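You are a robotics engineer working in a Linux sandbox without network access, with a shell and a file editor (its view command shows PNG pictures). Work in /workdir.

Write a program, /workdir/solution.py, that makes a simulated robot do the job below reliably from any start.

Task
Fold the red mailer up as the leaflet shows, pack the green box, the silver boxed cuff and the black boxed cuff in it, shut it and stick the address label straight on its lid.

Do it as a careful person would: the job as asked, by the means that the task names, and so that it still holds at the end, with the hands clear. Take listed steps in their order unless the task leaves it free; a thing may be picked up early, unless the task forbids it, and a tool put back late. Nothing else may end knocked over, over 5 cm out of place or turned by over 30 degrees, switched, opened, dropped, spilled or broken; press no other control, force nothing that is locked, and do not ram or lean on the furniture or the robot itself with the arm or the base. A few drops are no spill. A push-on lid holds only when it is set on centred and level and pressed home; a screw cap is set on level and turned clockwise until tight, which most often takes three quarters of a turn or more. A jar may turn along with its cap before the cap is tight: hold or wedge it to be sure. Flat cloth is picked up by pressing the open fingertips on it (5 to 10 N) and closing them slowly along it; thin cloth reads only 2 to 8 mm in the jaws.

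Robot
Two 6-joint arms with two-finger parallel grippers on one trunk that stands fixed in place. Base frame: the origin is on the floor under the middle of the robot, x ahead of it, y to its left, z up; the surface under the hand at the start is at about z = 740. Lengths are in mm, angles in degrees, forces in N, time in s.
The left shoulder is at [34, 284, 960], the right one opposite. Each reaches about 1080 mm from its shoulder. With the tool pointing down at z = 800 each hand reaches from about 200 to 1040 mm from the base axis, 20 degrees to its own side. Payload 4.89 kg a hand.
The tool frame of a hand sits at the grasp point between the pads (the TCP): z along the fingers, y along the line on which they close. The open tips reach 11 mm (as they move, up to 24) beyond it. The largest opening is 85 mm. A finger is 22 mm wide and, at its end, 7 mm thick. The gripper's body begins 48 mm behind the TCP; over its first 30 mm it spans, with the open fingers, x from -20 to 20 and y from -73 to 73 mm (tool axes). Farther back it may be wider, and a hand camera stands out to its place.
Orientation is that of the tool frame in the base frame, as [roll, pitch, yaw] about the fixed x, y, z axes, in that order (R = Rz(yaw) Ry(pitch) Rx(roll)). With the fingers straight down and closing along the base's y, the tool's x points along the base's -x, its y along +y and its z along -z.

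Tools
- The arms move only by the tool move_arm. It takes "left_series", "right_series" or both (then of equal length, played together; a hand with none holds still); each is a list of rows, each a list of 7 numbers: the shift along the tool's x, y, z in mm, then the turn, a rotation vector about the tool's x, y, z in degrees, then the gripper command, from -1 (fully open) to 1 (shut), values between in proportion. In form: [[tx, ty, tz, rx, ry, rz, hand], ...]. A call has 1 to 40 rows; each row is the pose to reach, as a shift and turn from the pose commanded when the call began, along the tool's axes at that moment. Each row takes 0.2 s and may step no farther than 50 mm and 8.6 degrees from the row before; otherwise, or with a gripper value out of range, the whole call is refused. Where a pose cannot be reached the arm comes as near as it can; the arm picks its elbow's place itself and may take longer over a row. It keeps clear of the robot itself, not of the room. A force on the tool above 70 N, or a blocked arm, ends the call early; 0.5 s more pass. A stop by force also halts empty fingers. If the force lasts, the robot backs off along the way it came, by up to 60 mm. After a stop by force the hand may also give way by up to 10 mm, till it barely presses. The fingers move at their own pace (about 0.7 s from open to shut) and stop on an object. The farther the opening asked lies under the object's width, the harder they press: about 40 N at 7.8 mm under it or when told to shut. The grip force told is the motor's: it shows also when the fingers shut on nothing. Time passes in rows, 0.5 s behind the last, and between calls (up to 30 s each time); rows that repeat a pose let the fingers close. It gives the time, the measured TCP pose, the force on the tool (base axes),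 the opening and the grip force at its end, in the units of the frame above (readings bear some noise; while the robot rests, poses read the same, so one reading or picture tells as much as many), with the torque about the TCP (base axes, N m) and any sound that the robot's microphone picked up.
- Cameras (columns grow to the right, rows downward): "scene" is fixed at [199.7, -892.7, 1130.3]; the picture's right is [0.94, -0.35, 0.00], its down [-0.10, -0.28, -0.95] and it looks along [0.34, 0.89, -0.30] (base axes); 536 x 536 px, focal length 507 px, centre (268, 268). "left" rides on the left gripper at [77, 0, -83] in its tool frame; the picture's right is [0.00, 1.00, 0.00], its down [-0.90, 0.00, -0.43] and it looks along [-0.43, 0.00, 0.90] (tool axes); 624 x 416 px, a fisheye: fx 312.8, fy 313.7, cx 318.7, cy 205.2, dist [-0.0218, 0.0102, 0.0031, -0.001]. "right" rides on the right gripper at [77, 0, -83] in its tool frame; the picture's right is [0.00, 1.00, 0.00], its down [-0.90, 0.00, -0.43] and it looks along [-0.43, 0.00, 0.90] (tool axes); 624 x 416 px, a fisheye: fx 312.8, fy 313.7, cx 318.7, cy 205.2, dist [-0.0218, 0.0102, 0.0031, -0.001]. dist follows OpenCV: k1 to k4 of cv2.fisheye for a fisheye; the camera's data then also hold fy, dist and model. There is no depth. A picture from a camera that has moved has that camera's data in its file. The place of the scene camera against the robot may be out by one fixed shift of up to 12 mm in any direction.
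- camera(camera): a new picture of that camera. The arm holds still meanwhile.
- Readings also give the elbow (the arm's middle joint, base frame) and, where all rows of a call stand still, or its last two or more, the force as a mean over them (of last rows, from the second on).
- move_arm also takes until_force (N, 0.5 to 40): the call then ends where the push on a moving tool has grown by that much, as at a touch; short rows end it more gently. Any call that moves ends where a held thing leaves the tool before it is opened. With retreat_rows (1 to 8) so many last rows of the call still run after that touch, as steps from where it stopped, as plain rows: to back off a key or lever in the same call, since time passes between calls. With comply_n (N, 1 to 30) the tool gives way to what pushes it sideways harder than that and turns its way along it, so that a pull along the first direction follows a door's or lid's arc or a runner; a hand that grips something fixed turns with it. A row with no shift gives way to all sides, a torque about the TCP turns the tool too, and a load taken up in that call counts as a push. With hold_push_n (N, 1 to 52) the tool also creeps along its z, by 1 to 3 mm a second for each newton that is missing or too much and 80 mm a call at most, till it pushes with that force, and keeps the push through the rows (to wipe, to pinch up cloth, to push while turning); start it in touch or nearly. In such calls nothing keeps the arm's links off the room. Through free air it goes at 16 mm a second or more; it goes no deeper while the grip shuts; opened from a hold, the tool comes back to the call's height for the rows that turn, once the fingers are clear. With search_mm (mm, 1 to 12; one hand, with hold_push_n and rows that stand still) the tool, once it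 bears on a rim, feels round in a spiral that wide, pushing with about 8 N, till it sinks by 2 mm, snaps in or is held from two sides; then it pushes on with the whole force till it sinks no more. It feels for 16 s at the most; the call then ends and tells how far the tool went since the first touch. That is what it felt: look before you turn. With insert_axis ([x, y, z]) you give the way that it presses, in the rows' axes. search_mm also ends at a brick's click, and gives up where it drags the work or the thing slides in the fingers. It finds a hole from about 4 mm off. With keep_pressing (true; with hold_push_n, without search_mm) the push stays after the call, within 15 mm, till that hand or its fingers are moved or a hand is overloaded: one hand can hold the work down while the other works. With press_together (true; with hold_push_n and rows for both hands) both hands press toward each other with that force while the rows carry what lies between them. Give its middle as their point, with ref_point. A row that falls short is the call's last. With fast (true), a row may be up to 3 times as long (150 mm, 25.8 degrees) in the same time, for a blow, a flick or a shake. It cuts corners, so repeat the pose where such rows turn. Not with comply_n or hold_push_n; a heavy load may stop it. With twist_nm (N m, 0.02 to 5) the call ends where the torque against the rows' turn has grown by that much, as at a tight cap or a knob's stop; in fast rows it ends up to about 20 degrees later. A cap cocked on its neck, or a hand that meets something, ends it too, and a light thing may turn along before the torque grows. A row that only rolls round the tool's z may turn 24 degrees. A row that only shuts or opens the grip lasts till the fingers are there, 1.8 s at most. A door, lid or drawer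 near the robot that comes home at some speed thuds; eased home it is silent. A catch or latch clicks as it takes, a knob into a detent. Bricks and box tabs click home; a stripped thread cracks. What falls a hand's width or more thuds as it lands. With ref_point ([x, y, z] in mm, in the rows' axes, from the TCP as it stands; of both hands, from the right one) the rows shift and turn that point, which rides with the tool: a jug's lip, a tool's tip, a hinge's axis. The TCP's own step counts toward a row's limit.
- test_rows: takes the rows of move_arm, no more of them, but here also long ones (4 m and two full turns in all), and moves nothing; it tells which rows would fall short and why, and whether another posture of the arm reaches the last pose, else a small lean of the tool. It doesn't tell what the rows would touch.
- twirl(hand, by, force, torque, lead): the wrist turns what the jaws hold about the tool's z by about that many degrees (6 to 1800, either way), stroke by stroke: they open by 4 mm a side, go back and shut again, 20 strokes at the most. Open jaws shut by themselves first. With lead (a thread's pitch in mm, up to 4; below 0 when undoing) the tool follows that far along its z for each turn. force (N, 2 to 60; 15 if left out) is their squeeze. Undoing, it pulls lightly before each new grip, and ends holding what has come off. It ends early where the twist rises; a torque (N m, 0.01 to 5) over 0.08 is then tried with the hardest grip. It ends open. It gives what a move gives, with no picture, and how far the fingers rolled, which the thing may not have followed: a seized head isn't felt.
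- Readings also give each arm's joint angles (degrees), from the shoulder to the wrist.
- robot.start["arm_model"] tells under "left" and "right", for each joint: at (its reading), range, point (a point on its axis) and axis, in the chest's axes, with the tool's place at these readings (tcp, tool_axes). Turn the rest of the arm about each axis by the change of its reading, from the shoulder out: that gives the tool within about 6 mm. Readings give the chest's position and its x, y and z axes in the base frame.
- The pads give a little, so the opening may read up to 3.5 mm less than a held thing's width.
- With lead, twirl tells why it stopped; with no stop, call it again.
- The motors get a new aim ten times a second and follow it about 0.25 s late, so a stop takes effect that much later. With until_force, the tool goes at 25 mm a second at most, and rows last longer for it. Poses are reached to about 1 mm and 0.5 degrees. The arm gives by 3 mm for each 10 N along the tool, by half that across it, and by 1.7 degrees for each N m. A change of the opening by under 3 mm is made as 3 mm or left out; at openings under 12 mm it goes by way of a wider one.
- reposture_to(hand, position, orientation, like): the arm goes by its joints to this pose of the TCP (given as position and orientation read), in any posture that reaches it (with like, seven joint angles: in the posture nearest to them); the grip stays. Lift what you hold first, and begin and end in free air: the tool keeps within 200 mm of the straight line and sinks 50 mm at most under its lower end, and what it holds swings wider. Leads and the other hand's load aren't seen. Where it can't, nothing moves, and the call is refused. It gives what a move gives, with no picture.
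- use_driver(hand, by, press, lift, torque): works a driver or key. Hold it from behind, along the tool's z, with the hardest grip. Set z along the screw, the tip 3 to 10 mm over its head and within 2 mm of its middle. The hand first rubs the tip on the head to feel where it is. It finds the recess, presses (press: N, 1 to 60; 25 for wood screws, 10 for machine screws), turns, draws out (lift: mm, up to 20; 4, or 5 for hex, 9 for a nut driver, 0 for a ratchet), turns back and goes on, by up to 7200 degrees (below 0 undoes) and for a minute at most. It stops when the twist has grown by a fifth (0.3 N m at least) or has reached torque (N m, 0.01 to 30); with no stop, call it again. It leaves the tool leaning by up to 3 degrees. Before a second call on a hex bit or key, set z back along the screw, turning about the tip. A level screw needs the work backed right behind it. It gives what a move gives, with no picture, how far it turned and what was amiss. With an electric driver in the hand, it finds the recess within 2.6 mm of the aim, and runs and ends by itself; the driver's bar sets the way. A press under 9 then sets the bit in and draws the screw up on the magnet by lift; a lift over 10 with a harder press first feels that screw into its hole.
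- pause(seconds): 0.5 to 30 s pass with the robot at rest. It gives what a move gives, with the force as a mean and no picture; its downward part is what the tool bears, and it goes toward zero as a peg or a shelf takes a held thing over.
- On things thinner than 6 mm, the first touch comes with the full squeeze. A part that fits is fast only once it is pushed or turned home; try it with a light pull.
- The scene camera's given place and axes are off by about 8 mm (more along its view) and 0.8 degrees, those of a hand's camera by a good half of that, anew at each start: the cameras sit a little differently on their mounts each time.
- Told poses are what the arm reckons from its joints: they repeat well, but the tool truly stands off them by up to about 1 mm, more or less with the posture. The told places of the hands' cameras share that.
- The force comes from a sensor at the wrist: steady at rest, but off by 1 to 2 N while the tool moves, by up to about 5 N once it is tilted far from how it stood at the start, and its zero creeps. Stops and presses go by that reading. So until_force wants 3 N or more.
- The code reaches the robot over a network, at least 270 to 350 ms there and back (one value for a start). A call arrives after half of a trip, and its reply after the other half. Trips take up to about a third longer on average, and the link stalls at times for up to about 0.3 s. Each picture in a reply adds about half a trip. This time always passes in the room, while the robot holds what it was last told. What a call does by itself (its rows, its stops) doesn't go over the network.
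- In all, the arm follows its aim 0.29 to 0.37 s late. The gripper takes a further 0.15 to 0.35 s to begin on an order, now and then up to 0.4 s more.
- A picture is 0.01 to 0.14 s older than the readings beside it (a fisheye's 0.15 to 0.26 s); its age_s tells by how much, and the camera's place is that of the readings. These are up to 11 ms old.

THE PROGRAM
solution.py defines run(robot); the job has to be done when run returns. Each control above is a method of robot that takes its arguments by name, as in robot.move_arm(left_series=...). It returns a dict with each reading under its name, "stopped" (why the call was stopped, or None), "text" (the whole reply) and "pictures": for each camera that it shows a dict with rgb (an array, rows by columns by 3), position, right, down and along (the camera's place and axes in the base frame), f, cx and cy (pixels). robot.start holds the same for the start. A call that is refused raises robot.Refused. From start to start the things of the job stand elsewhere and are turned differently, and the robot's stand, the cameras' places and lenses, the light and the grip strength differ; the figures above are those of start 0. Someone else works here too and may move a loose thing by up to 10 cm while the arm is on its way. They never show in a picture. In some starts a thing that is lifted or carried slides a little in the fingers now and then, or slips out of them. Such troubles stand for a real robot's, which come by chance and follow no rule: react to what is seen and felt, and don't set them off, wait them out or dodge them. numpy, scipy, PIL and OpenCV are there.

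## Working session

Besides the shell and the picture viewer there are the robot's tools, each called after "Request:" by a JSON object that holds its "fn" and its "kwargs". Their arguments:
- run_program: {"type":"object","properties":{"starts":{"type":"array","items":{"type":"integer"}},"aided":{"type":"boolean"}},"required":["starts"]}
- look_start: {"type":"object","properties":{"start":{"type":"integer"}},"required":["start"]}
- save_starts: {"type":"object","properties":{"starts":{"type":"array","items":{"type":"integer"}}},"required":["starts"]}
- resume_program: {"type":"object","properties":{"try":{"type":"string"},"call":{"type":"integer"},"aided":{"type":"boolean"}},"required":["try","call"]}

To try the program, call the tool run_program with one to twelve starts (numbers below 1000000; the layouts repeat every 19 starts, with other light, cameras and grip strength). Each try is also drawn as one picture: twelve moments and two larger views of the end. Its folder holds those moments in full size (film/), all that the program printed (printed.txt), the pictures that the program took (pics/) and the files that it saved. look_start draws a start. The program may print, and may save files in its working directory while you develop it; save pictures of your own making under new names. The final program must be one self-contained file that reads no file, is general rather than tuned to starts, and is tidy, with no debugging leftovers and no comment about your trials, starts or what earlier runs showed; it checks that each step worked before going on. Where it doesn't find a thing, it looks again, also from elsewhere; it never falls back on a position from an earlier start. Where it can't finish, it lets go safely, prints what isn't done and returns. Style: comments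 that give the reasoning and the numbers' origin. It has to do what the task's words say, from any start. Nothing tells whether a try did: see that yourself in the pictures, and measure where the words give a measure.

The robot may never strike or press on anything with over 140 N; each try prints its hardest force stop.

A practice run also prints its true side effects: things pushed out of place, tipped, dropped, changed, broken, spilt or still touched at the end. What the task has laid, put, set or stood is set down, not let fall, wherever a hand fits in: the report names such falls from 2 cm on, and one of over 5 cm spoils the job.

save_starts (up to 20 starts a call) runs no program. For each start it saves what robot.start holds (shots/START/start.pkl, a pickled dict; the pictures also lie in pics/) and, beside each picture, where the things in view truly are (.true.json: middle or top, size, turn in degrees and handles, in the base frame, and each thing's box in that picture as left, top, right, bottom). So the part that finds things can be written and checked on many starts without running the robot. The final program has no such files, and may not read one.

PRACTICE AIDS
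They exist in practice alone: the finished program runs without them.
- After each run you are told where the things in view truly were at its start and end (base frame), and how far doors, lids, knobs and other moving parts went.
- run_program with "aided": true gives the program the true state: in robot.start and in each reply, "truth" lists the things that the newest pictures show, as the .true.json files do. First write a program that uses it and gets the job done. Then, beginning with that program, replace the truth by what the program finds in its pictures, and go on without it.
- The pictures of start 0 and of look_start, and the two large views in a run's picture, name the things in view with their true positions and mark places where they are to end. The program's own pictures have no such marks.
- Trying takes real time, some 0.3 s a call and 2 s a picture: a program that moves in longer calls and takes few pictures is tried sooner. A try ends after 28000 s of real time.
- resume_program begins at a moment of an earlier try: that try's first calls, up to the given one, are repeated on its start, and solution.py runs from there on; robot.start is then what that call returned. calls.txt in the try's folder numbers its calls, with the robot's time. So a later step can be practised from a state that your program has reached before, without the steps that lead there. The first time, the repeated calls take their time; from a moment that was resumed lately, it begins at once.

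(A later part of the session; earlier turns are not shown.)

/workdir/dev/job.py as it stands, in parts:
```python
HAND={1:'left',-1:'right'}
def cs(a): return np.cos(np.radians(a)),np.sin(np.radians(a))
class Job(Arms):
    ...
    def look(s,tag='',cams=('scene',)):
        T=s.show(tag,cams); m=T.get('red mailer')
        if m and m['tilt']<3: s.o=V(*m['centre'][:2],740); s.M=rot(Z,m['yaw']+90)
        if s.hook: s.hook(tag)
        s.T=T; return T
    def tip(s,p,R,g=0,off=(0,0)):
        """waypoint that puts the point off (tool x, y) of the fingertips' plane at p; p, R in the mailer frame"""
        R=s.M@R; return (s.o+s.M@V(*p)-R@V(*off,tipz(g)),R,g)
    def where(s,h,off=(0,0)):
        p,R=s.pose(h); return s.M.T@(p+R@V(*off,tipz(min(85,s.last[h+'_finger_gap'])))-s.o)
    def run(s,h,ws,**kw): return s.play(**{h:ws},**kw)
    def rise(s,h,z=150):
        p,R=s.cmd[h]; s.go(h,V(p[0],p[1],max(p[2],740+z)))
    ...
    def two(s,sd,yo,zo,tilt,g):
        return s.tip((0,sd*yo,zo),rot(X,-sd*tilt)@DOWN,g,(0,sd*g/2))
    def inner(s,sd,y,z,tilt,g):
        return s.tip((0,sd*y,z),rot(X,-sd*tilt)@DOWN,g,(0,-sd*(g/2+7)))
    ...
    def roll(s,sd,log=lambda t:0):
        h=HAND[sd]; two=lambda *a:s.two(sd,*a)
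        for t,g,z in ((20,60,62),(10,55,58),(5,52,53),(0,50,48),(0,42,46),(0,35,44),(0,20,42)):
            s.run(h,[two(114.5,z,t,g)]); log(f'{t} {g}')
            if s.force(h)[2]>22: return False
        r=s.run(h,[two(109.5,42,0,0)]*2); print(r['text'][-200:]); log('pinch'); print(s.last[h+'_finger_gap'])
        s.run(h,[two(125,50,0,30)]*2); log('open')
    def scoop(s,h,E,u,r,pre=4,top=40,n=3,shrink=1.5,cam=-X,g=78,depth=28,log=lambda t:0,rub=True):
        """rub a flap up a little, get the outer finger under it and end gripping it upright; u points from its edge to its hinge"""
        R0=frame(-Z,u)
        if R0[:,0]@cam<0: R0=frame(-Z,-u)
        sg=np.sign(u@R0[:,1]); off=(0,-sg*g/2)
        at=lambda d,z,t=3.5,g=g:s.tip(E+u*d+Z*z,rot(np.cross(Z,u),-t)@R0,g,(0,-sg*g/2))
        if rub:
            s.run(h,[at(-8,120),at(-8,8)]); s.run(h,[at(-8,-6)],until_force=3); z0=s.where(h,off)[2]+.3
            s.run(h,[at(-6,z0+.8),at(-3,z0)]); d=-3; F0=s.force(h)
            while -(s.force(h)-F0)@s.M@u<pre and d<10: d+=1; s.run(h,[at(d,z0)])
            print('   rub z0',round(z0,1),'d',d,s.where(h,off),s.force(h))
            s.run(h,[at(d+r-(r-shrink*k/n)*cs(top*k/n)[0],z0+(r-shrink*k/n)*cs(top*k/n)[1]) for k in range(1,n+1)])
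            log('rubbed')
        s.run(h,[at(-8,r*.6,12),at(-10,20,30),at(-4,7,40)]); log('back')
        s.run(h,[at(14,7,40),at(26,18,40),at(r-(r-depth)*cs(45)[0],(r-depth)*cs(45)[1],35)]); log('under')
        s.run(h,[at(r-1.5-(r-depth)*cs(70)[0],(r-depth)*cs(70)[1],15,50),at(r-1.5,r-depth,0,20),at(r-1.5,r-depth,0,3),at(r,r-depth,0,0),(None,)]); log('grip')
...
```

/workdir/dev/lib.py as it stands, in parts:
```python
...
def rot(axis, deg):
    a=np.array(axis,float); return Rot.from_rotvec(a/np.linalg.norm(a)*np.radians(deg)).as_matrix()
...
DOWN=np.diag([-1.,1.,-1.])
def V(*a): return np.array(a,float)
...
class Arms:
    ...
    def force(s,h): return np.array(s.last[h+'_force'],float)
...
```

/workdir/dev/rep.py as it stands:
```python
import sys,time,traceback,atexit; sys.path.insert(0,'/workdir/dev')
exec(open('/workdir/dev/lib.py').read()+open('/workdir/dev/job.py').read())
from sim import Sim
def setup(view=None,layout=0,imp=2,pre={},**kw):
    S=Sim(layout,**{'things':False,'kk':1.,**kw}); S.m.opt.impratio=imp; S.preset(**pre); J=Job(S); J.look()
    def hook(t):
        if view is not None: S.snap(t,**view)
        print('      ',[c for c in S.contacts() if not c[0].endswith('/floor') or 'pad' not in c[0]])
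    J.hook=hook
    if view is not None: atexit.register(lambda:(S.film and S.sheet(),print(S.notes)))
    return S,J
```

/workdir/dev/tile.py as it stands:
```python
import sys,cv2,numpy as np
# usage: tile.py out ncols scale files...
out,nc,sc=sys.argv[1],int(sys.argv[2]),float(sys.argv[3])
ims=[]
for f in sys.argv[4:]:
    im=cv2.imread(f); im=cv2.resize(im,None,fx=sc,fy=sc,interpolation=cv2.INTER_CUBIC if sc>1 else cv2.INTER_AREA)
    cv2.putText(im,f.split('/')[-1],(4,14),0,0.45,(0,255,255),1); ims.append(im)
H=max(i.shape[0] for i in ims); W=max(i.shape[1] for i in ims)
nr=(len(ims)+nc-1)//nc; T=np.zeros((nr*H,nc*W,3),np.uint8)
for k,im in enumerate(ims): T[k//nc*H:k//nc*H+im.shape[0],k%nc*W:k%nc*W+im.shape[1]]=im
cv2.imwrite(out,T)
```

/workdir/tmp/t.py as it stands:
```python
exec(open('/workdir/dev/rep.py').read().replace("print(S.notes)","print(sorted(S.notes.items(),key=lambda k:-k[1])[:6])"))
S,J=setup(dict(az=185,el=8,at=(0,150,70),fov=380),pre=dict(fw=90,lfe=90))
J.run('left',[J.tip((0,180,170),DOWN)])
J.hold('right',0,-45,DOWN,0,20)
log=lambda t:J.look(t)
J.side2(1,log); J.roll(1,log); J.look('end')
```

View /workdir/tmp/a.png

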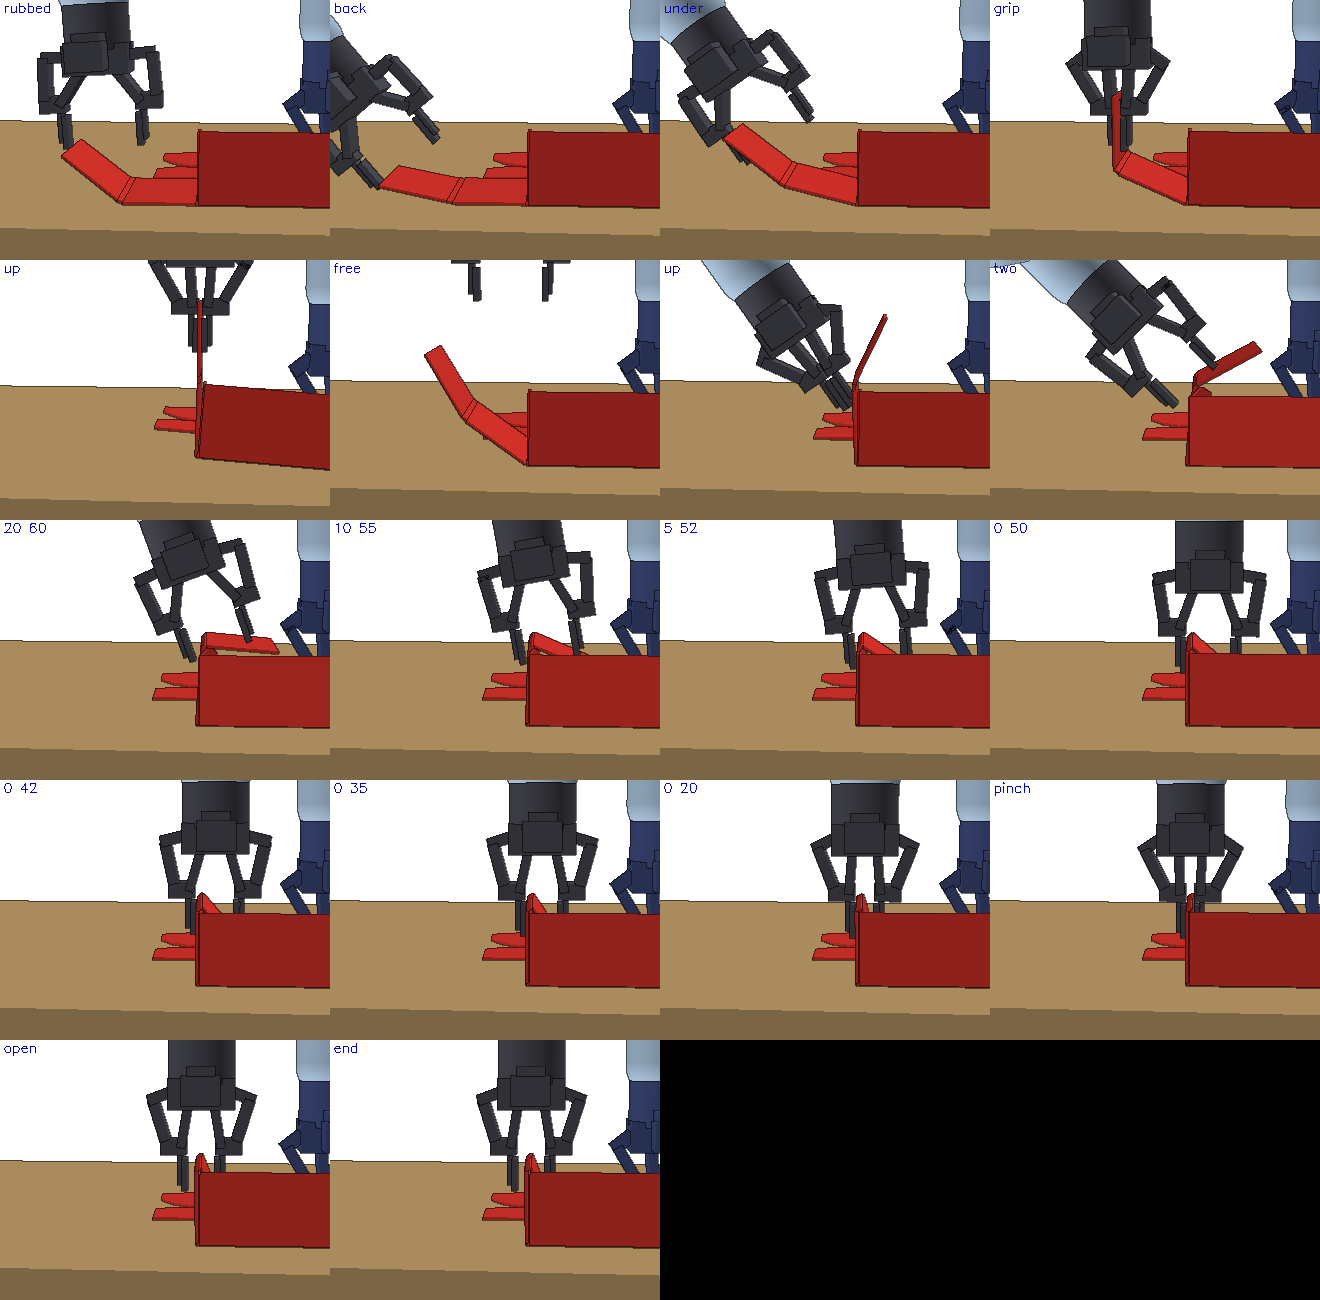

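```bash
cd /workdir; python - <<'E'
s=open('dev/job.py').read()
a=s.index("        s.run(h,[at(14,7,40),at(26,18,40)")
s=s[:a]+'''        s.run(h,[at(14,7,40),at(26,18,40)]); log('under')
        return at
    def side2(s,sd,log=lambda t:0,rub=True):
        h=HAND[sd]
        at=s.scoop(h,V(0,sd*277,0),-sd*Y,80,log=log,rub=rub)
        s.run(h,[at(164-r*cs(a)[0],r*cs(a)[1],t,g) for a,r,t,g in ((20,135,40,78),(35,130,40,78),(50,125,35,78))]); log('50')
        s.run(h,[at(164-r*cs(a)[0],r*cs(a)[1],t,g) for a,r,t,g in ((65,122,35,78),(80,120,35,78),(95,118,35,78))]); log('95')
        s.run(h,[at(164-r*cs(a)[0],r*cs(a)[1],t,g) for a,r,t,g in ((80,122,35,78),(60,130,35,78),(45,150,35,78),(40,200,35,78))]); log('free')
        i=lambda *a:s.inner(sd,*a); two=lambda *a:s.two(sd,*a)
        s.run(h,[i(275,110,45,0),i(240,14,45,0),i(175,14,45,0)]); log('in')
        s.run(h,[i(114.5+58*cs(a)[0],58*cs(a)[1],t,0) for a,t in ((25,45),(45,40),(60,35),(75,35),(88,35))]); log('up')
        s.run(h,[i(116,72,40,25),i(113,82,45,50),i(102,96,45,50),two(115,58,45,55)]); log('two')
'''
open('dev/job.py','w').write(s)
E
python tmp/t.py | head -20
```

```text
 | ([531.0, -30.0, 741.5], -89.0, 0) fw=90 lfe=90 | F [0. 0. 0.] [0. 0. 0.]
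   rub z0 0.7 d 2 [ -0.  275.8   0.8] [-0.1  4.3 -0. ]
rubbed | ([531.1, -33.9, 741.6], -89.0, 0) fw=90 lfe=90 liw=20 lwt=18 | F [-0.   2.   0.8] [ 0.1 -5.7 20.1]
       [('left pad1/left inner wall', 2.1)]
back | ([531.1, -33.5, 741.6], -89.0, 0) fw=90 lfe=90 liw=6 lwt=6 | F [ 0. -0. -0.] [ 0.  -0.3 20. ]
       []
under | ([531.1, -33.5, 741.6], -89.0, 0) fw=90 lfe=90 liw=9 low=5 lwt=9 | F [-0.   0.4  0. ] [-0.  -0.4 20.1]
       [('left pad1/left inner wall', 0.3)]
50 | ([531.1, -33.6, 741.6], -89.0, 0) fw=90 lfe=90 liw=15 low=38 lwt=17 | F [-0.   1.   0.2] [-0.  -0.5 20.1]
       [('left pad1/left inner wall', 0.9)]
95 | ([531.1, -33.7, 741.6], -89.0, 0) fw=90 lfe=90 liw=25 low=76 lwt=30 | F [-0.   0.8  1. ] [-0.  -0.5 19.7]
       [('left pad1/left inner wall', 1.4)]
free | ([531.1, -33.7, 741.6], -89.0, 0) fw=90 lfe=90 liw=8 low=34 lwt=10 | F [-0.  0.  0.] [-0.  -0.1 20.1]
       []
in | ([531.1, -33.7, 741.6], -89.0, 0) fw=89 lfe=90 liw=8 low=42 lwt=11 | F [-0.   0.3 -0. ] [-0.  -0.1 20.1]
       [('left driver-1/left inner wall', 0.3)]
up | ([531.1, -33.8, 741.6], -89.0, 0) fw=89 lfe=90 liw=8 low=88 lwt=10 | F [-0.   1.8  0.7] [-0.  -0.7 20. ]
       [('left front ear/left outer wall', 0.3), ('left back-1/left outer wall', 1.8)]
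two | ([531.0, -38.9, 741.6], -88.7, 0) fw=76 lfe=119 liw=19 low=98 lwt=31 rbe=3 rfe=1 rlw=3 row=2 rwt=2 | F [-0.   1.8  1.6] [ 0.  -1.5 20.4]
       [('left front ear/left outer wall', 3.4), ('left front ear/left wall top', 1.0), ('left pad-1/left inner wall', 2.3)]Exception ignored on flushing sys.stdout:
BrokenPipeError: [Errno 32] Broken pipe
```

View /workdir/tmp/a.png

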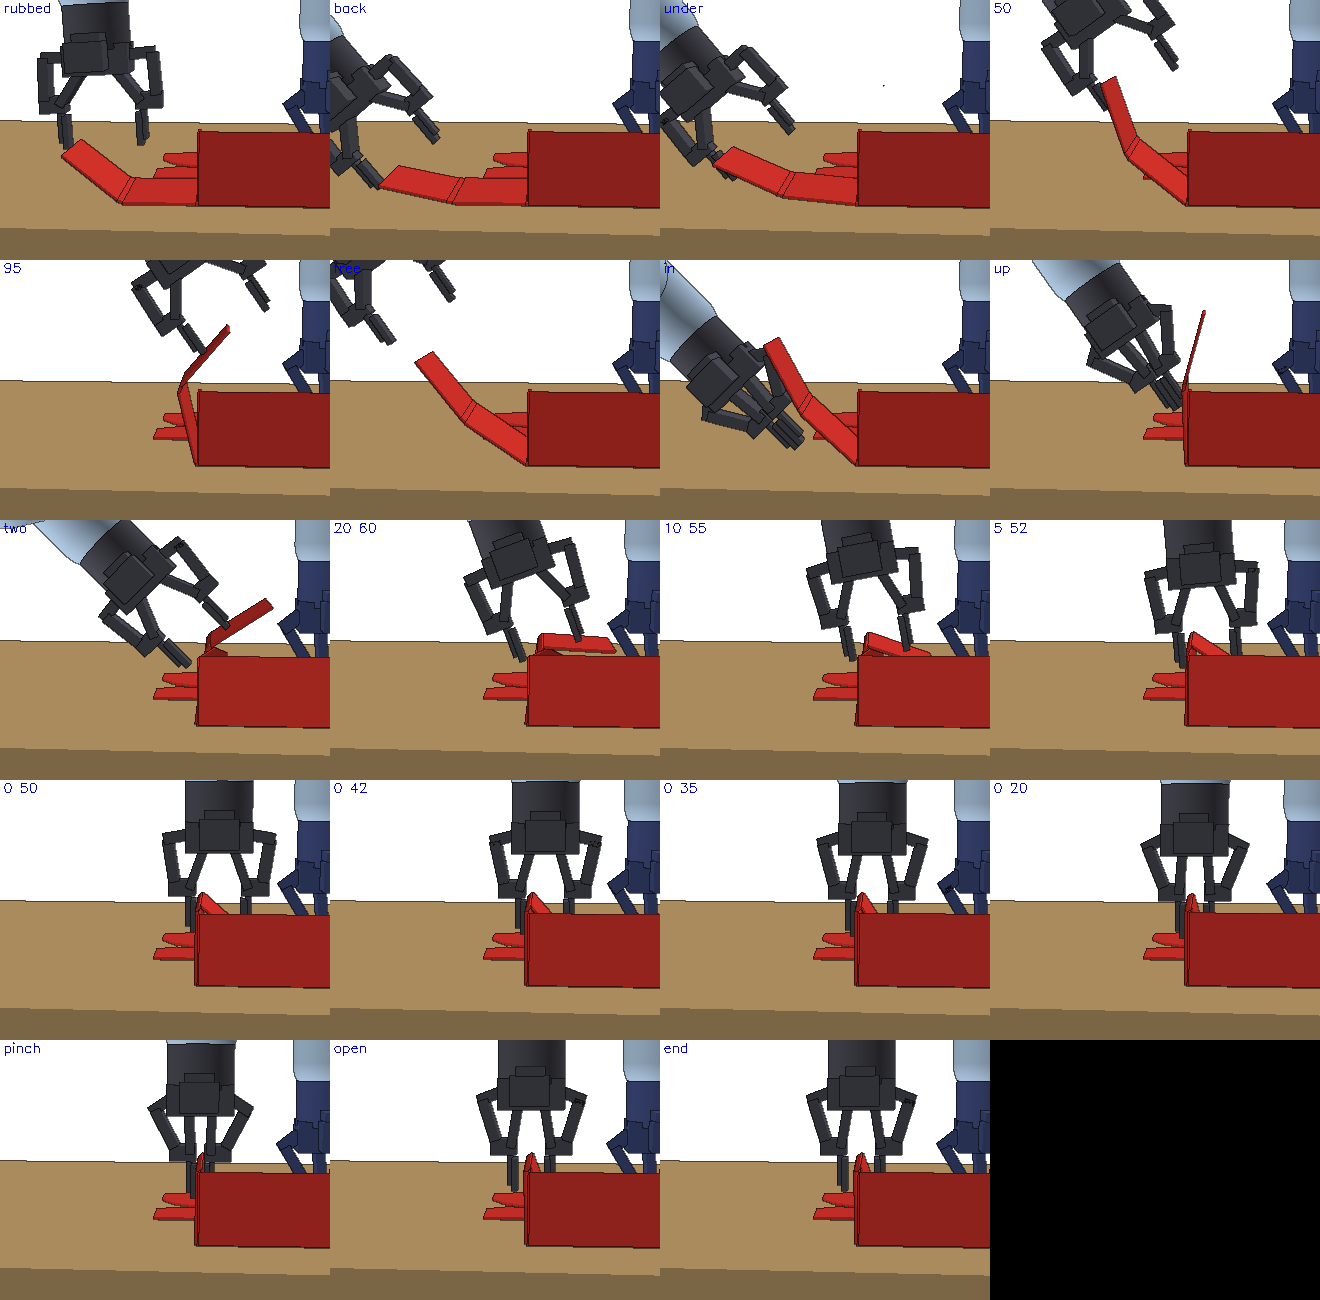

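```bash
cd /workdir; cat > tmp/e.py <<'E'
def run(robot,J=None):
    J=J or Job(robot); C=('left',); J.look('start'); J.gap['left']=78
    log=lambda t:J.look(t,C)
    J.side2(1,log,rub=False); J.roll(1,log); J.rise('left',170); J.look('end',('left','scene'))
E
cat dev/lib.py dev/job.py tmp/e.py > solution.py; tail -8 runs/022_start0/calls.txt
```

```text
92 162.1 s move_arm
93 163.2 s move_arm
94 164.4 s move_arm
95 166.1 s move_arm
96 166.5 s camera
97 169.2 s move_arm
98 169.5 s camera
99 171.3 s move_arm
```

Request:
{"fn": "resume_program", "kwargs": {"try": "022_start0", "call": 96, "aided": true}}

```text
start 0: the program ran to its end; ended at 212 s after 38 calls; force stops 0; side effects: po mailer is still touched; picture: runs/023_start0/film.png
truly, at the start (base frame, mm): red mailer middle [531.0, -30.0, 741.0], turned -89.0 degrees; green box middle [397.0, 284.0, 751.0], turned -23.0 degrees; red mailer inside top [535.0, -30.0, 743.0], turned -89.0 degrees; boxed cuff middle [547.0, -377.0, 774.0], turned 65.0 degrees; boxed cuff middle [730.0, -280.0, 774.0], turned -57.0 degrees; address label middle [614.0, 282.0, 815.0], turned -61.0 degrees; red mailer right inner wall middle [537.0, -268.0, 741.0], turned to 0.0 degrees (shut 90.0, open 0.0); label feeder middle [643.0, 298.0, 777.0], turned -61.0 degrees; red mailer right wall top middle [536.0, -226.0, 741.0], turned to 0.0 degrees (shut 90.0, open 0.0); red mailer left back ear middle [632.0, 113.0, 741.0], turned to 0.0 degrees (shut 90.0, open 0.0); red mailer right outer wall middle [535.0, -183.0, 741.0], turned to -0.0 degrees (shut 90.0, open 0.0); red mailer left lid wing middle [738.0, 107.0, 741.0], turned to 0.0 degrees (shut 90.0, open 0.0); red mailer left wall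 top middle [526.0, 166.0, 741.0], turned to 0.0 degrees (shut 90.0, open 0.0); red mailer left inner wall middle [525.0, 208.0, 741.0], turned to 0.0 degrees (shut 90.0, open 0.0); red mailer right front ear middle [430.0, -173.0, 741.0], turned to -0.0 degrees (shut 90.0, open 0.0); red mailer left outer wall middle [527.0, 123.0, 741.0], turned to -0.0 degrees (shut 90.0, open 0.0)
truly, at the end (base frame, mm): red mailer middle [544.0, -35.0, 741.0], turned -87.0 degrees; green box middle [397.0, 284.0, 751.0], turned -23.0 degrees; red mailer inside top [548.0, -34.0, 743.0], turned -87.0 degrees; boxed cuff middle [547.0, -377.0, 774.0], turned 65.0 degrees; boxed cuff middle [730.0, -280.0, 774.0], turned -57.0 degrees; address label middle [614.0, 281.0, 815.0], turned -61.0 degrees; red mailer front wall middle [477.0, -38.0, 781.0], turned to 89.8 degrees (shut 90.0, open 0.0); red mailer left inner wall middle [537.0, 95.0, 828.0], turned to 71.0 degrees (shut 90.0, open 0.0); red mailer right outer wall middle [552.0, -187.0, 742.0], turned to 0.0 degrees (shut 90.0, open 0.0); red mailer left wall top middle [535.0, 128.0, 807.0], turned to 29.6 degrees (shut 90.0, open 0.0); red mailer back wall middle [650.0, -29.0, 741.0], turned to -0.0 degrees (shut 90.0, open 0.0); red mailer right front ear middle [465.0, -172.0, 780.0], turned to -38.7 degrees (shut 90.0, open 0.0); red mailer left front ear middle [502.0, 74.0, 780.0], turned to 89.0 degrees (shut 90.0, open 0.0); red mailer left outer wall middle [537.0, 103.0, 773.0], turned to 51.4 degrees (shut 90.0, open 0.0); red mailer right back ear middle [655.0, -169.0, 742.0], turned to 0.2 degrees (shut 90.0, open 0.0); red mailer right wall top middle [554.0, -230.0, 742.0], turned to -0.0 degrees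 (shut 90.0, open 0.0)
truly, parts that move: red mailer right inner wall turns from 90 (shut) to 0 (open) degrees: 0 at the start, 0 to 0 on the way, -0 at the end; red mailer right wall top turns from 90 (shut) to 0 (open) degrees: 0 at the start, 0 to 0 on the way, -0 at the end; red mailer left back ear turns from 90 (shut) to 0 (open) degrees: 0 at the start, 0 to 0.4 on the way, 0.4 at the end; red mailer right outer wall turns from 90 (shut) to 0 (open) degrees: -0 at the start, -0 to 0.2 on the way, 0 at the end; red mailer left lid wing turns from 90 (shut) to 0 (open) degrees: 0 at the start, 0 to 0.1 on the way, 0.1 at the end; red mailer left wall top turns from 90 (shut) to 0 (open) degrees: 0 at the start, 0 to 56.3 on the way, 29.6 at the end; red mailer left inner wall turns from 90 (shut) to 0 (open) degrees: 0 at the start, 0 to 123.6 on the way, 71 at the end; red mailer right front ear turns from 90 (shut) to 0 (open) degrees: -0 at the start, -38.7 to -0 on the way, -38.7 at the end
start | ([543.0, -33.0, 741.0], -87.0, 0) fw=90 lfe=89 liw=40 lwt=17 rfe=-39 | F [-1.1  3.9  3.8] [-3.3 -4.2 18.9]
back | ([543.0, -33.0, 741.0], -87.0, 0) fw=90 lfe=89 liw=16 lwt=3 rfe=-39 | F [ 0.   1.1 -0.1] [-1.8 -3.8 19.3]
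under | ([543.0, -33.0, 741.0], -87.0, 0) fw=90 lfe=89 liw=19 low=2 lwt=6 rfe=-39 | F [0.5 1.9 0.6] [-1.7 -3.1 18.5]
50 | ([543.0, -33.0, 741.0], -87.0, 0) fw=90 lfe=89 liw=35 low=32 lwt=15 rfe=-39 | F [0.4 3.3 0.7] [-1.3 -3.3 18.6]
95 | ([543.0, -33.0, 741.0], -87.0, 0) fw=90 lfe=89 liw=31 low=82 lwt=13 rfe=-39 | F [0.5 2.7 1.9] [-1.7 -2.5 18.8]
free | ([544.0, -33.0, 741.0], -87.0, 0) fw=90 lfe=89 liw=18 low=38 lwt=5 rfe=-39 | F [-0.1  0.9 -0.5] [-1.4 -3.8 18.4]
in | ([544.0, -33.0, 741.0], -87.0, 0) fw=90 lfe=89 liw=18 low=44 lwt=5 rfe=-39 | F [1.  5.6 6.1] [-1.2 -3.2 19.1]
up | ([544.0, -33.0, 741.0], -87.0, 0) fw=90 lfe=90 liw=18 low=89 lwt=5 rfe=-39 | F [-0.5  3.   0.2] [-2.1 -3.8 19.6]
two | ([544.0, -33.0, 741.0], -87.0, 0) fw=90 lfe=100 liw=30 low=91 lwt=15 rfe=-39 | F [-0.3  9.5  1.5] [-2.2 -3.2 19.3]
20 60 | ([544.0, -33.0, 741.0], -87.0, 0) fw=90 lfe=107 liw=46 low=91 lwt=29 rfe=-39 | F [ 0.4  9.2 -0.1] [-2.3 -4.1 19.1]
10 55 | ([544.0, -35.0, 741.0], -87.0, 0) fw=90 lfe=111 liw=50 low=91 lwt=37 rfe=-39 | F [-1.9  8.2  8.4] [-2.4 -5.2 19.7]
5 52 | ([544.0, -35.0, 741.0], -87.0, 0) fw=90 lfe=111 liw=54 low=91 lwt=44 rfe=-39 | F [-1.8 10.4  9.8] [-2.4 -5.  19.4]
0 50 | ([544.0, -35.0, 741.0], -87.0, 0) fw=90 lfe=111 liw=58 low=91 lwt=49 rfe=-39 | F [-1.2 13.6 13. ] [-2.1 -5.1 19.6]
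0 42 | ([544.0, -35.0, 741.0], -87.0, 0) fw=90 lfe=100 liw=87 low=90 lwt=52 rfe=-39 | F [-2.1 12.5 13.8] [-2.2 -5.1 19.2]
0 35 | ([544.0, -35.0, 741.0], -87.0, 0) fw=90 lfe=94 liw=112 low=90 lwt=46 rfe=-39 | F [-0.7 11.7 10.8] [-2.5 -5.1 19.7]
0 20 | ([544.0, -35.0, 741.0], -87.0, 0) fw=90 lfe=91 liw=118 low=90 lwt=44 rfe=-39 | F [-0.5  3.8  1.7] [-2.5 -5.  19.7]
275.1, -324.1, 1314.1]
left joints allow a turn about the tool's z of: [200.0, -150.0]
chest position: [-0.6, -0.0, 960.0]
chest axes: [[1.0, 0.0, 0.0005], [0.0, 1.0, -0.0001], [-0.0005, 0.0001, 1.0]]
pinch | ([544.0, -35.0, 741.0], -87.0, 0) fw=90 lfe=90 liw=123 low=90 lwt=56 rfe=-39 | F [-1.7  6.4  3.9] [-2.5 -5.1 19.7]
8.8
open | ([544.0, -35.0, 741.0], -87.0, 0) fw=90 lfe=90 liw=113 low=89 lwt=44 rfe=-39 | F [-0.4 -1.8  0.6] [-2.5 -4.9 19.9]
end | ([544.0, -35.0, 741.0], -87.0, 0) fw=90 lfe=89 liw=71 low=51 lwt=30 rfe=-39 | F [ 0.5 -0.6  0.8] [-3.  -3.6 19.6]
```

```bash
cd /workdir; tail -12 runs/023_start0/calls.txt; python dev/tile.py tmp/a.png 3 .8 $(ls runs/023_start0/pics/*_left.png | tail -9)
cat > tmp/e.py <<'E'
def say(r):
    return [l for l in r['text'].split('\n') if not any(l.startswith(k) for k in ('left','right','chest','time'))]
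def run(robot,J=None):
    J=J or Job(robot); C=('left',); J.look('start',C); J.gap['left']=0
    p,R=J.cmd['left']
    for dz in (2,4,6,8,10,13,16):
        r=J.run('left',[(p-Z*dz,R,0)]); print(say(r)); J.look(f'dz {dz}',C); print(J.last['left_finger_gap'],J.last['left_finger_force'])
        if J.force('left')[2]>52: break
    J.run('left',[(None,None,40)]*2); J.look('open',C)
    J.rise('left',170); J.look('end',('left','scene'))
E
cat dev/lib.py dev/job.py tmp/e.py > solution.py
```

```text
123 199.7 s camera
124 201.7 s move_arm
125 202.0 s camera
126 203.9 s move_arm
127 204.3 s camera
128 206.5 s move_arm
129 206.8 s camera
130 208.5 s move_arm
131 208.8 s camera
132 210.7 s move_arm
133 211.0 s camera
134 211.4 s camera
```

View /workdir/tmp/a.png

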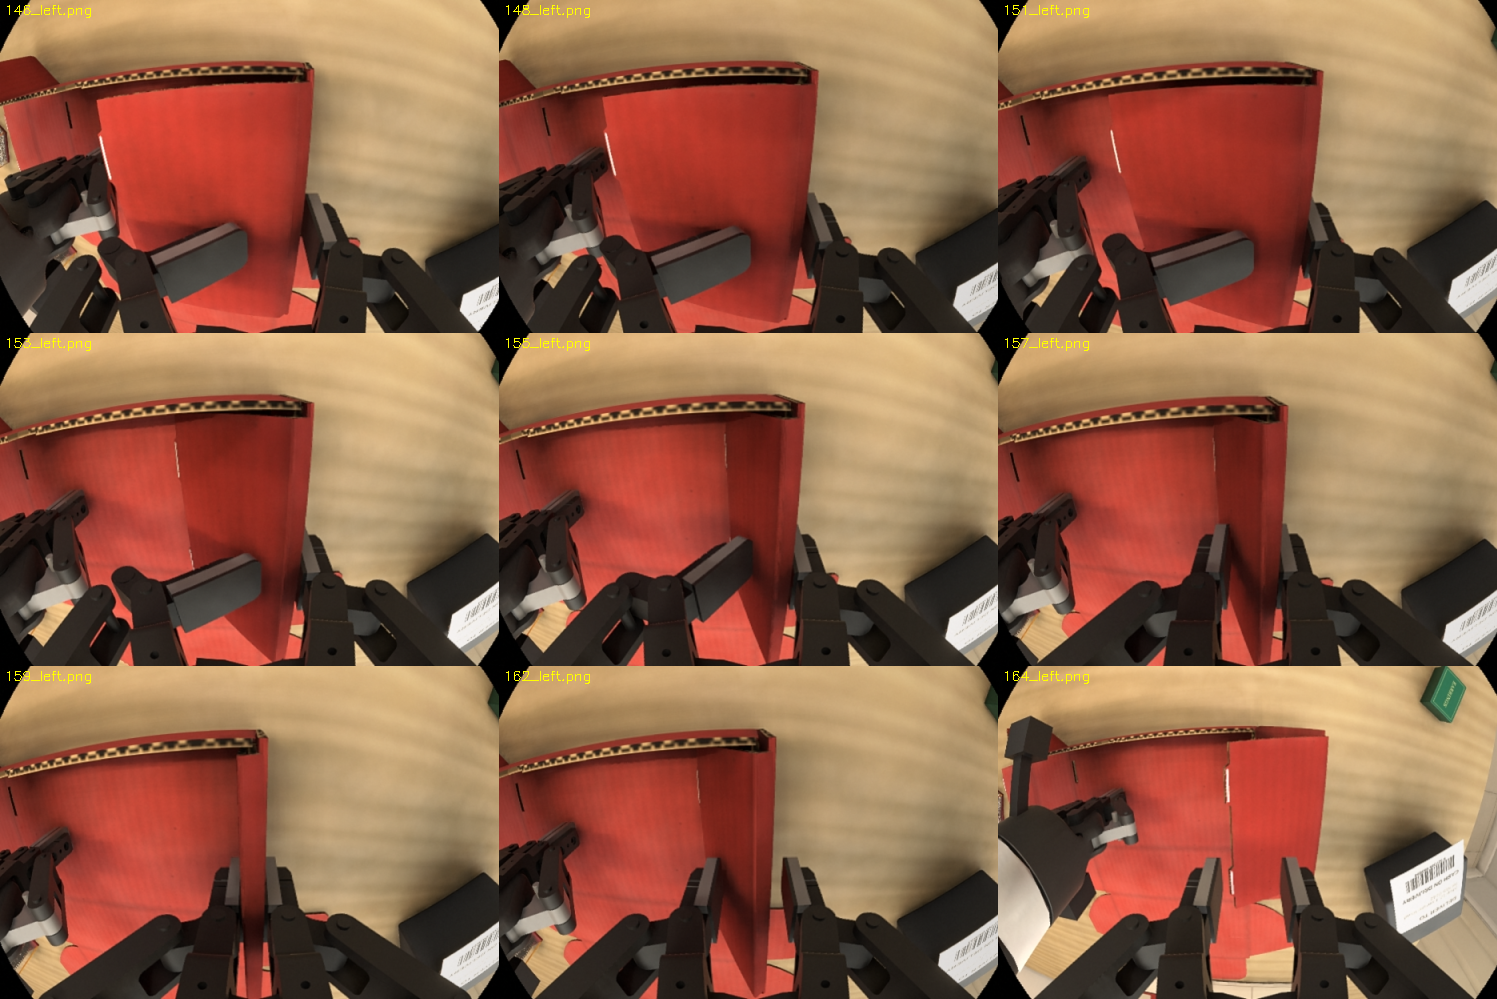

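Request:
{"fn": "resume_program", "kwargs": {"try": "023_start0", "call": 129, "aided": true}}

```text
start 0: the program ran to its end; ended at 226 s after 20 calls; force stops 0; side effects: po mailer is still touched; picture: runs/024_start0/film.png
truly, at the start (base frame, mm): red mailer middle [531.0, -30.0, 741.0], turned -89.0 degrees; green box middle [397.0, 284.0, 751.0], turned -23.0 degrees; red mailer inside top [535.0, -30.0, 743.0], turned -89.0 degrees; boxed cuff middle [547.0, -377.0, 774.0], turned 65.0 degrees; boxed cuff middle [730.0, -280.0, 774.0], turned -57.0 degrees; address label middle [614.0, 282.0, 815.0], turned -61.0 degrees; red mailer right inner wall middle [537.0, -268.0, 741.0], turned to 0.0 degrees (shut 90.0, open 0.0); label feeder middle [643.0, 298.0, 777.0], turned -61.0 degrees; red mailer right wall top middle [536.0, -226.0, 741.0], turned to 0.0 degrees (shut 90.0, open 0.0); red mailer left back ear middle [632.0, 113.0, 741.0], turned to 0.0 degrees (shut 90.0, open 0.0); red mailer right outer wall middle [535.0, -183.0, 741.0], turned to -0.0 degrees (shut 90.0, open 0.0); red mailer left lid wing middle [738.0, 107.0, 741.0], turned to 0.0 degrees (shut 90.0, open 0.0); red mailer left wall top middle [526.0, 166.0, 741.0], turned to 0.0 degrees (shut 90.0, open 0.0); red mailer left inner wall middle [525.0, 208.0, 741.0], turned to 0.0 degrees (shut 90.0, open 0.0); red mailer right front ear middle [430.0, -173.0, 741.0], turned to -0.0 degrees (shut 90.0, open 0.0); red mailer left outer wall middle [527.0, 123.0, 741.0], turned to -0.0 degrees (shut 90.0, open 0.0)
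truly, at the end (base frame, mm): red mailer middle [544.0, -35.0, 741.0], turned -87.0 degrees; green box middle [397.0, 284.0, 751.0], turned -23.0 degrees; red mailer inside top [548.0, -34.0, 743.0], turned -87.0 degrees; boxed cuff middle [547.0, -377.0, 774.0], turned 65.0 degrees; boxed cuff middle [730.0, -280.0, 774.0], turned -57.0 degrees; address label middle [614.0, 281.0, 815.0], turned -61.0 degrees; red mailer front wall middle [477.0, -38.0, 781.0], turned to 89.8 degrees (shut 90.0, open 0.0); red mailer left inner wall middle [537.0, 92.0, 825.0], turned to 72.0 degrees (shut 90.0, open 0.0); red mailer right outer wall middle [552.0, -187.0, 742.0], turned to 0.0 degrees (shut 90.0, open 0.0); red mailer left wall top middle [535.0, 128.0, 807.0], turned to 34.0 degrees (shut 90.0, open 0.0); red mailer back wall middle [650.0, -29.0, 741.0], turned to -0.0 degrees (shut 90.0, open 0.0); red mailer right front ear middle [465.0, -172.0, 780.0], turned to -38.7 degrees (shut 90.0, open 0.0); red mailer left front ear middle [502.0, 74.0, 780.0], turned to 89.0 degrees (shut 90.0, open 0.0); red mailer left outer wall middle [537.0, 103.0, 773.0], turned to 51.5 degrees (shut 90.0, open 0.0); red mailer right back ear middle [655.0, -169.0, 742.0], turned to 0.2 degrees (shut 90.0, open 0.0); red mailer right wall top middle [554.0, -230.0, 742.0], turned to -0.0 degrees (shut 90.0, open 0.0)
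truly, parts that move: red mailer right inner wall turns from 90 (shut) to 0 (open) degrees: 0 at the start, 0 to 0 on the way, 0 at the end; red mailer right wall top turns from 90 (shut) to 0 (open) degrees: 0 at the start, 0 to 0 on the way, -0 at the end; red mailer left back ear turns from 90 (shut) to 0 (open) degrees: 0 at the start, 0 to 0.4 on the way, 0.4 at the end; red mailer right outer wall turns from 90 (shut) to 0 (open) degrees: -0 at the start, -0 to 0.2 on the way, 0 at the end; red mailer left lid wing turns from 90 (shut) to 0 (open) degrees: 0 at the start, 0 to 0 on the way, 0 at the end; red mailer left wall top turns from 90 (shut) to 0 (open) degrees: 0 at the start, 0 to 60 on the way, 34 at the end; red mailer left inner wall turns from 90 (shut) to 0 (open) degrees: 0 at the start, 0 to 123.6 on the way, 72 at the end; red mailer right front ear turns from 90 (shut) to 0 (open) degrees: -0 at the start, -38.7 to -0 on the way, -38.7 at the end
start | ([544.0, -35.0, 741.0], -87.0, 0) fw=90 lfe=90 liw=123 low=90 lwt=57 rfe=-39 | F [-1.8  6.5  3.8] [-2.6 -5.3 19.6]
[]
dz 2 | ([544.0, -35.0, 741.0], -87.0, 0) fw=90 lfe=90 liw=123 low=90 lwt=57 rfe=-39 | F [-2.2  7.4  8.9] [-2.5 -5.2 19.5]
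8.8 33.5
[]
dz 4 | ([544.0, -35.0, 741.0], -87.0, 0) fw=90 lfe=90 liw=122 low=90 lwt=57 rfe=-39 | F [-2.6  7.7 11.4] [-2.3 -5.1 19.4]
8.8 33.3
[]
dz 6 | ([544.0, -35.0, 741.0], -87.0, 0) fw=90 lfe=90 liw=122 low=90 lwt=58 rfe=-39 | F [-3.9  8.4 16.1] [-1.9 -5.1 19.4]
8.8 33.1
[]
dz 8 | ([544.0, -35.0, 741.0], -87.0, 0) fw=90 lfe=90 liw=122 low=90 lwt=58 rfe=-39 | F [-5.2  9.3 20.7] [-1.5 -4.9 19.2]
9.2 33.1
[]
dz 10 | ([544.0, -35.0, 741.0], -87.0, 0) fw=90 lfe=90 liw=121 low=90 lwt=59 rfe=-39 | F [-6.4  9.8 25.4] [-1.2 -5.2 18.9]
9.2 33.4
[]
dz 13 | ([544.0, -35.0, 741.0], -87.0, 0) fw=90 lfe=90 liw=120 low=90 lwt=59 rfe=-39 | F [-7.3 10.8 32. ] [-2.1 -6.  20.8]
9.2 33.8
[]
dz 16 | ([544.0, -35.0, 741.0], -87.0, 0) fw=90 lfe=90 liw=120 low=90 lwt=60 rfe=-39 | F [-8.3 11.6 36.9] [-1.7 -7.1 21.2]
9.2 34.4
open | ([544.0, -35.0, 741.0], -87.0, 0) fw=90 lfe=90 liw=108 low=89 lwt=49 rfe=-39 | F [-1.6 -1.9  1. ] [-3.  -6.5 20.3]
end | ([544.0, -35.0, 741.0], -87.0, 0) fw=90 lfe=89 liw=72 low=52 lwt=34 rfe=-39 | F [-0.2  0.   0.1] [-2.6 -5.4 19.7]
```

```bash
cd /workdir; cat > tmp/e.py <<'E'
def say(r):
    return [l for l in r['text'].split('\n') if not any(l.startswith(k) for k in ('left','right','chest','time'))]
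def run(robot,J=None):
    J=J or Job(robot); C=('left',); J.look('start',C); J.gap['left']=0
    J.run('left',[(None,None,13)]*2); J.look('loose',C)
    R=rot(Y,-25)@DOWN
    J.run('left',[J.tip((15,109.5,42),R,13)]); J.look('lean',C)
    r=J.run('left',[J.tip((15,109.5,8),R,13)],until_force=6); print(say(r),J.where('left')); J.look('touch',C)
    p,R=J.cmd['left']
    for dz in (2,4,6,8,10,12,14):
        r=J.run('left',[(p-Z*dz,R,13)]); print(say(r),J.where('left')); J.look(f'dz {dz}',C)
        if J.force('left')[2]>35: break
    r=J.run('left',[(None,None,0)]*2); print(say(r)); J.look('shut',C)
    r=J.run('left',[(None,None,40)]*2); print(say(r)); J.look('open',C)
    J.rise('left',170); J.look('end',('left','scene'))
E
cat dev/lib.py dev/job.py tmp/e.py > solution.py
```

```text
(no output)
```

Request:
{"fn": "resume_program", "kwargs": {"try": "023_start0", "call": 129, "aided": true}}

```text
start 0: the program ran to its end; ended at 235 s after 28 calls; force stops 0; side effects: po mailer is still touched; picture: runs/025_start0/film.png
truly, at the start (base frame, mm): red mailer middle [531.0, -30.0, 741.0], turned -89.0 degrees; green box middle [397.0, 284.0, 751.0], turned -23.0 degrees; red mailer inside top [535.0, -30.0, 743.0], turned -89.0 degrees; boxed cuff middle [547.0, -377.0, 774.0], turned 65.0 degrees; boxed cuff middle [730.0, -280.0, 774.0], turned -57.0 degrees; address label middle [614.0, 282.0, 815.0], turned -61.0 degrees; red mailer right inner wall middle [537.0, -268.0, 741.0], turned to 0.0 degrees (shut 90.0, open 0.0); label feeder middle [643.0, 298.0, 777.0], turned -61.0 degrees; red mailer right wall top middle [536.0, -226.0, 741.0], turned to 0.0 degrees (shut 90.0, open 0.0); red mailer left back ear middle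 [632.0, 113.0, 741.0], turned to 0.0 degrees (shut 90.0, open 0.0); red mailer right outer wall middle [535.0, -183.0, 741.0], turned to -0.0 degrees (shut 90.0, open 0.0); red mailer left lid wing middle [738.0, 107.0, 741.0], turned to 0.0 degrees (shut 90.0, open 0.0); red mailer left wall top middle [526.0, 166.0, 741.0], turned to 0.0 degrees (shut 90.0, open 0.0); red mailer left inner wall middle [525.0, 208.0, 741.0], turned to 0.0 degrees (shut 90.0, open 0.0); red mailer right front ear middle [430.0, -173.0, 741.0], turned to -0.0 degrees (shut 90.0, open 0.0); red mailer left outer wall middle [527.0, 123.0, 741.0], turned to -0.0 degrees (shut 90.0, open 0.0)
truly, at the end (base frame, mm): red mailer middle [544.0, -35.0, 741.0], turned -87.0 degrees; green box middle [397.0, 284.0, 751.0], turned -23.0 degrees; red mailer inside top [548.0, -34.0, 743.0], turned -87.0 degrees; boxed cuff middle [547.0, -377.0, 774.0], turned 65.0 degrees; boxed cuff middle [730.0, -280.0, 774.0], turned -57.0 degrees; address label middle [614.0, 281.0, 815.0], turned -61.0 degrees; red mailer front wall middle [478.0, -38.0, 781.0], turned to 89.8 degrees (shut 90.0, open 0.0); red mailer left inner wall middle [538.0, 93.0, 825.0], turned to 73.6 degrees (shut 90.0, open 0.0); red mailer right outer wall middle [551.0, -188.0, 742.0], turned to 0.0 degrees (shut 90.0, open 0.0); red mailer back wall middle [650.0, -30.0, 741.0], turned to -0.0 degrees (shut 90.0, open 0.0); red mailer left wall top middle [537.0, 128.0, 807.0], turned to 31.7 degrees (shut 90.0, open 0.0); red mailer right front ear middle [465.0, -172.0, 780.0], turned to -38.7 degrees (shut 90.0, open 0.0); red mailer left front ear middle [503.0, 74.0, 780.0], turned to 89.0 degrees (shut 90.0, open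 0.0); red mailer left outer wall middle [538.0, 103.0, 773.0], turned to 51.4 degrees (shut 90.0, open 0.0); red mailer right back ear middle [655.0, -170.0, 742.0], turned to 0.2 degrees (shut 90.0, open 0.0); red mailer right wall top middle [553.0, -230.0, 742.0], turned to -0.0 degrees (shut 90.0, open 0.0)
truly, parts that move: red mailer right inner wall turns from 90 (shut) to 0 (open) degrees: 0 at the start, 0 to 0 on the way, 0 at the end; red mailer right wall top turns from 90 (shut) to 0 (open) degrees: 0 at the start, 0 to 0 on the way, -0 at the end; red mailer left back ear turns from 90 (shut) to 0 (open) degrees: 0 at the start, 0 to 0.4 on the way, 0.4 at the end; red mailer right outer wall turns from 90 (shut) to 0 (open) degrees: -0 at the start, -0 to -0 on the way, 0 at the end; red mailer left lid wing turns from 90 (shut) to 0 (open) degrees: 0 at the start, 0 to 0 on the way, 0 at the end; red mailer left wall top turns from 90 (shut) to 0 (open) degrees: 0 at the start, 0 to 57.2 on the way, 31.7 at the end; red mailer left inner wall turns from 90 (shut) to 0 (open) degrees: 0 at the start, 0 to 123.8 on the way, 73.6 at the end; red mailer right front ear turns from 90 (shut) to 0 (open) degrees: -0 at the start, -38.7 to -0 on the way, -38.7 at the end
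start | ([544.0, -35.0, 741.0], -87.0, 0) fw=90 lfe=90 liw=123 low=90 lwt=57 rfe=-39 | F [-1.8  6.5  3.8] [-2.6 -5.3 19.6]
loose | ([544.0, -35.0, 741.0], -87.0, 0) fw=90 lfe=90 liw=123 low=90 lwt=52 rfe=-39 | F [-0.1 -3.1  0.2] [-2.7 -4.9 19.9]
lean | ([544.0, -35.0, 741.0], -87.0, 0) fw=90 lfe=90 liw=124 low=90 lwt=49 rfe=-39 | F [-2.8  0.4  1.8] [-1.4 -4.3 19.1]
["stopped in row 1 (left hand): the force on the tool changed by as much as was asked; the commanded pose now lies on the row's line, as far along as the tool got"] [ 14.5 107.8  39.9]
touch | ([544.0, -35.0, 741.0], -87.0, 0) fw=90 lfe=90 liw=124 low=90 lwt=50 rfe=-39 | F [-0.1  0.2 -1.9] [-1.9 -4.6 19.6]
[] [ 14.9 107.8  40.4]
dz 2 | ([544.0, -35.0, 741.0], -87.0, 0) fw=90 lfe=90 liw=124 low=90 lwt=50 rfe=-39 | F [-0.9  1.3  3.4] [-1.6 -4.  19.6]
[] [ 14.9 107.9  39.3]
dz 4 | ([544.0, -35.0, 741.0], -87.0, 0) fw=90 lfe=90 liw=123 low=90 lwt=50 rfe=-39 | F [-0.3  3.4  4.1] [-1.9 -3.9 19.5]
[] [ 14.8 107.6  36.7]
dz 6 | ([544.0, -35.0, 741.0], -87.0, 0) fw=90 lfe=90 liw=123 low=90 lwt=50 rfe=-39 | F [-0.2  3.3  4.3] [-1.5 -4.2 19.3]
[] [ 15.2 107.8  35. ]
dz 8 | ([544.0, -35.0, 741.0], -87.0, 0) fw=90 lfe=90 liw=123 low=90 lwt=51 rfe=-39 | F [-1.2  1.7  3.8] [-1.8 -3.8 19.4]
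[] [ 15.  107.7  33.2]
dz 10 | ([544.0, -35.0, 741.0], -87.0, 0) fw=90 lfe=90 liw=123 low=90 lwt=51 rfe=-39 | F [-0.2  3.1  4.5] [-1.6 -3.9 19.3]
[] [ 14.7 108.   31.8]
dz 12 | ([544.0, -35.0, 741.0], -87.0, 0) fw=90 lfe=90 liw=123 low=90 lwt=51 rfe=-39 | F [0.1 3.7 4.4] [-1.6 -4.1 19.4]
[] [ 14.9 107.9  28.8]
dz 14 | ([544.0, -35.0, 741.0], -87.0, 0) fw=90 lfe=90 liw=123 low=90 lwt=51 rfe=-39 | F [-1.1  4.   4.4] [-1.6 -4.  19.4]
[]
shut | ([544.0, -35.0, 741.0], -87.0, 0) fw=90 lfe=90 liw=122 low=90 lwt=57 rfe=-39 | F [-1.2  9.5  4.4] [-1.9 -4.  19.3]
[]
open | ([544.0, -35.0, 741.0], -87.0, 0) fw=90 lfe=90 liw=115 low=90 lwt=48 rfe=-39 | F [-0.5 -1.3  0.9] [-1.9 -4.3 19.5]
end | ([544.0, -35.0, 741.0], -87.0, 0) fw=90 lfe=89 liw=74 low=51 lwt=32 rfe=-39 | F [-0.8 -0.6  0.1] [-1.  -3.9 18.9]
```

```bash
cd /workdir; cat > tmp/e.py <<'E'
def say(r):
    return [l for l in r['text'].split('\n') if not any(l.startswith(k) for k in ('left','right','chest','time'))]
def run(robot,J=None):
    J=J or Job(robot); C=('left',); J.look('start',C); J.gap['left']=0
    J.run('left',[(None,None,13)]*2)
    R=rot(Y,-28)@DOWN
    J.run('left',[J.tip((15,109.5,42),R,13)])
    for z in (30,26,22,19,16,13,10,7,4,1):
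        r=J.run('left',[J.tip((15,109.5,z),R,13)]); print(say(r),J.where('left'),J.last['left_ft_torque']); J.look(f'z {z}',C)
        if J.force('left')[2]>35: break
    r=J.run('left',[(None,None,0)]*2); print(say(r)); J.look('shut',C)
    r=J.run('left',[(None,None,40)]*2); print(say(r)); J.look('open',C)
    J.rise('left',170); J.look('end',('left','scene'))
E
cat dev/lib.py dev/job.py tmp/e.py > solution.py
```

```text
(no output)
```

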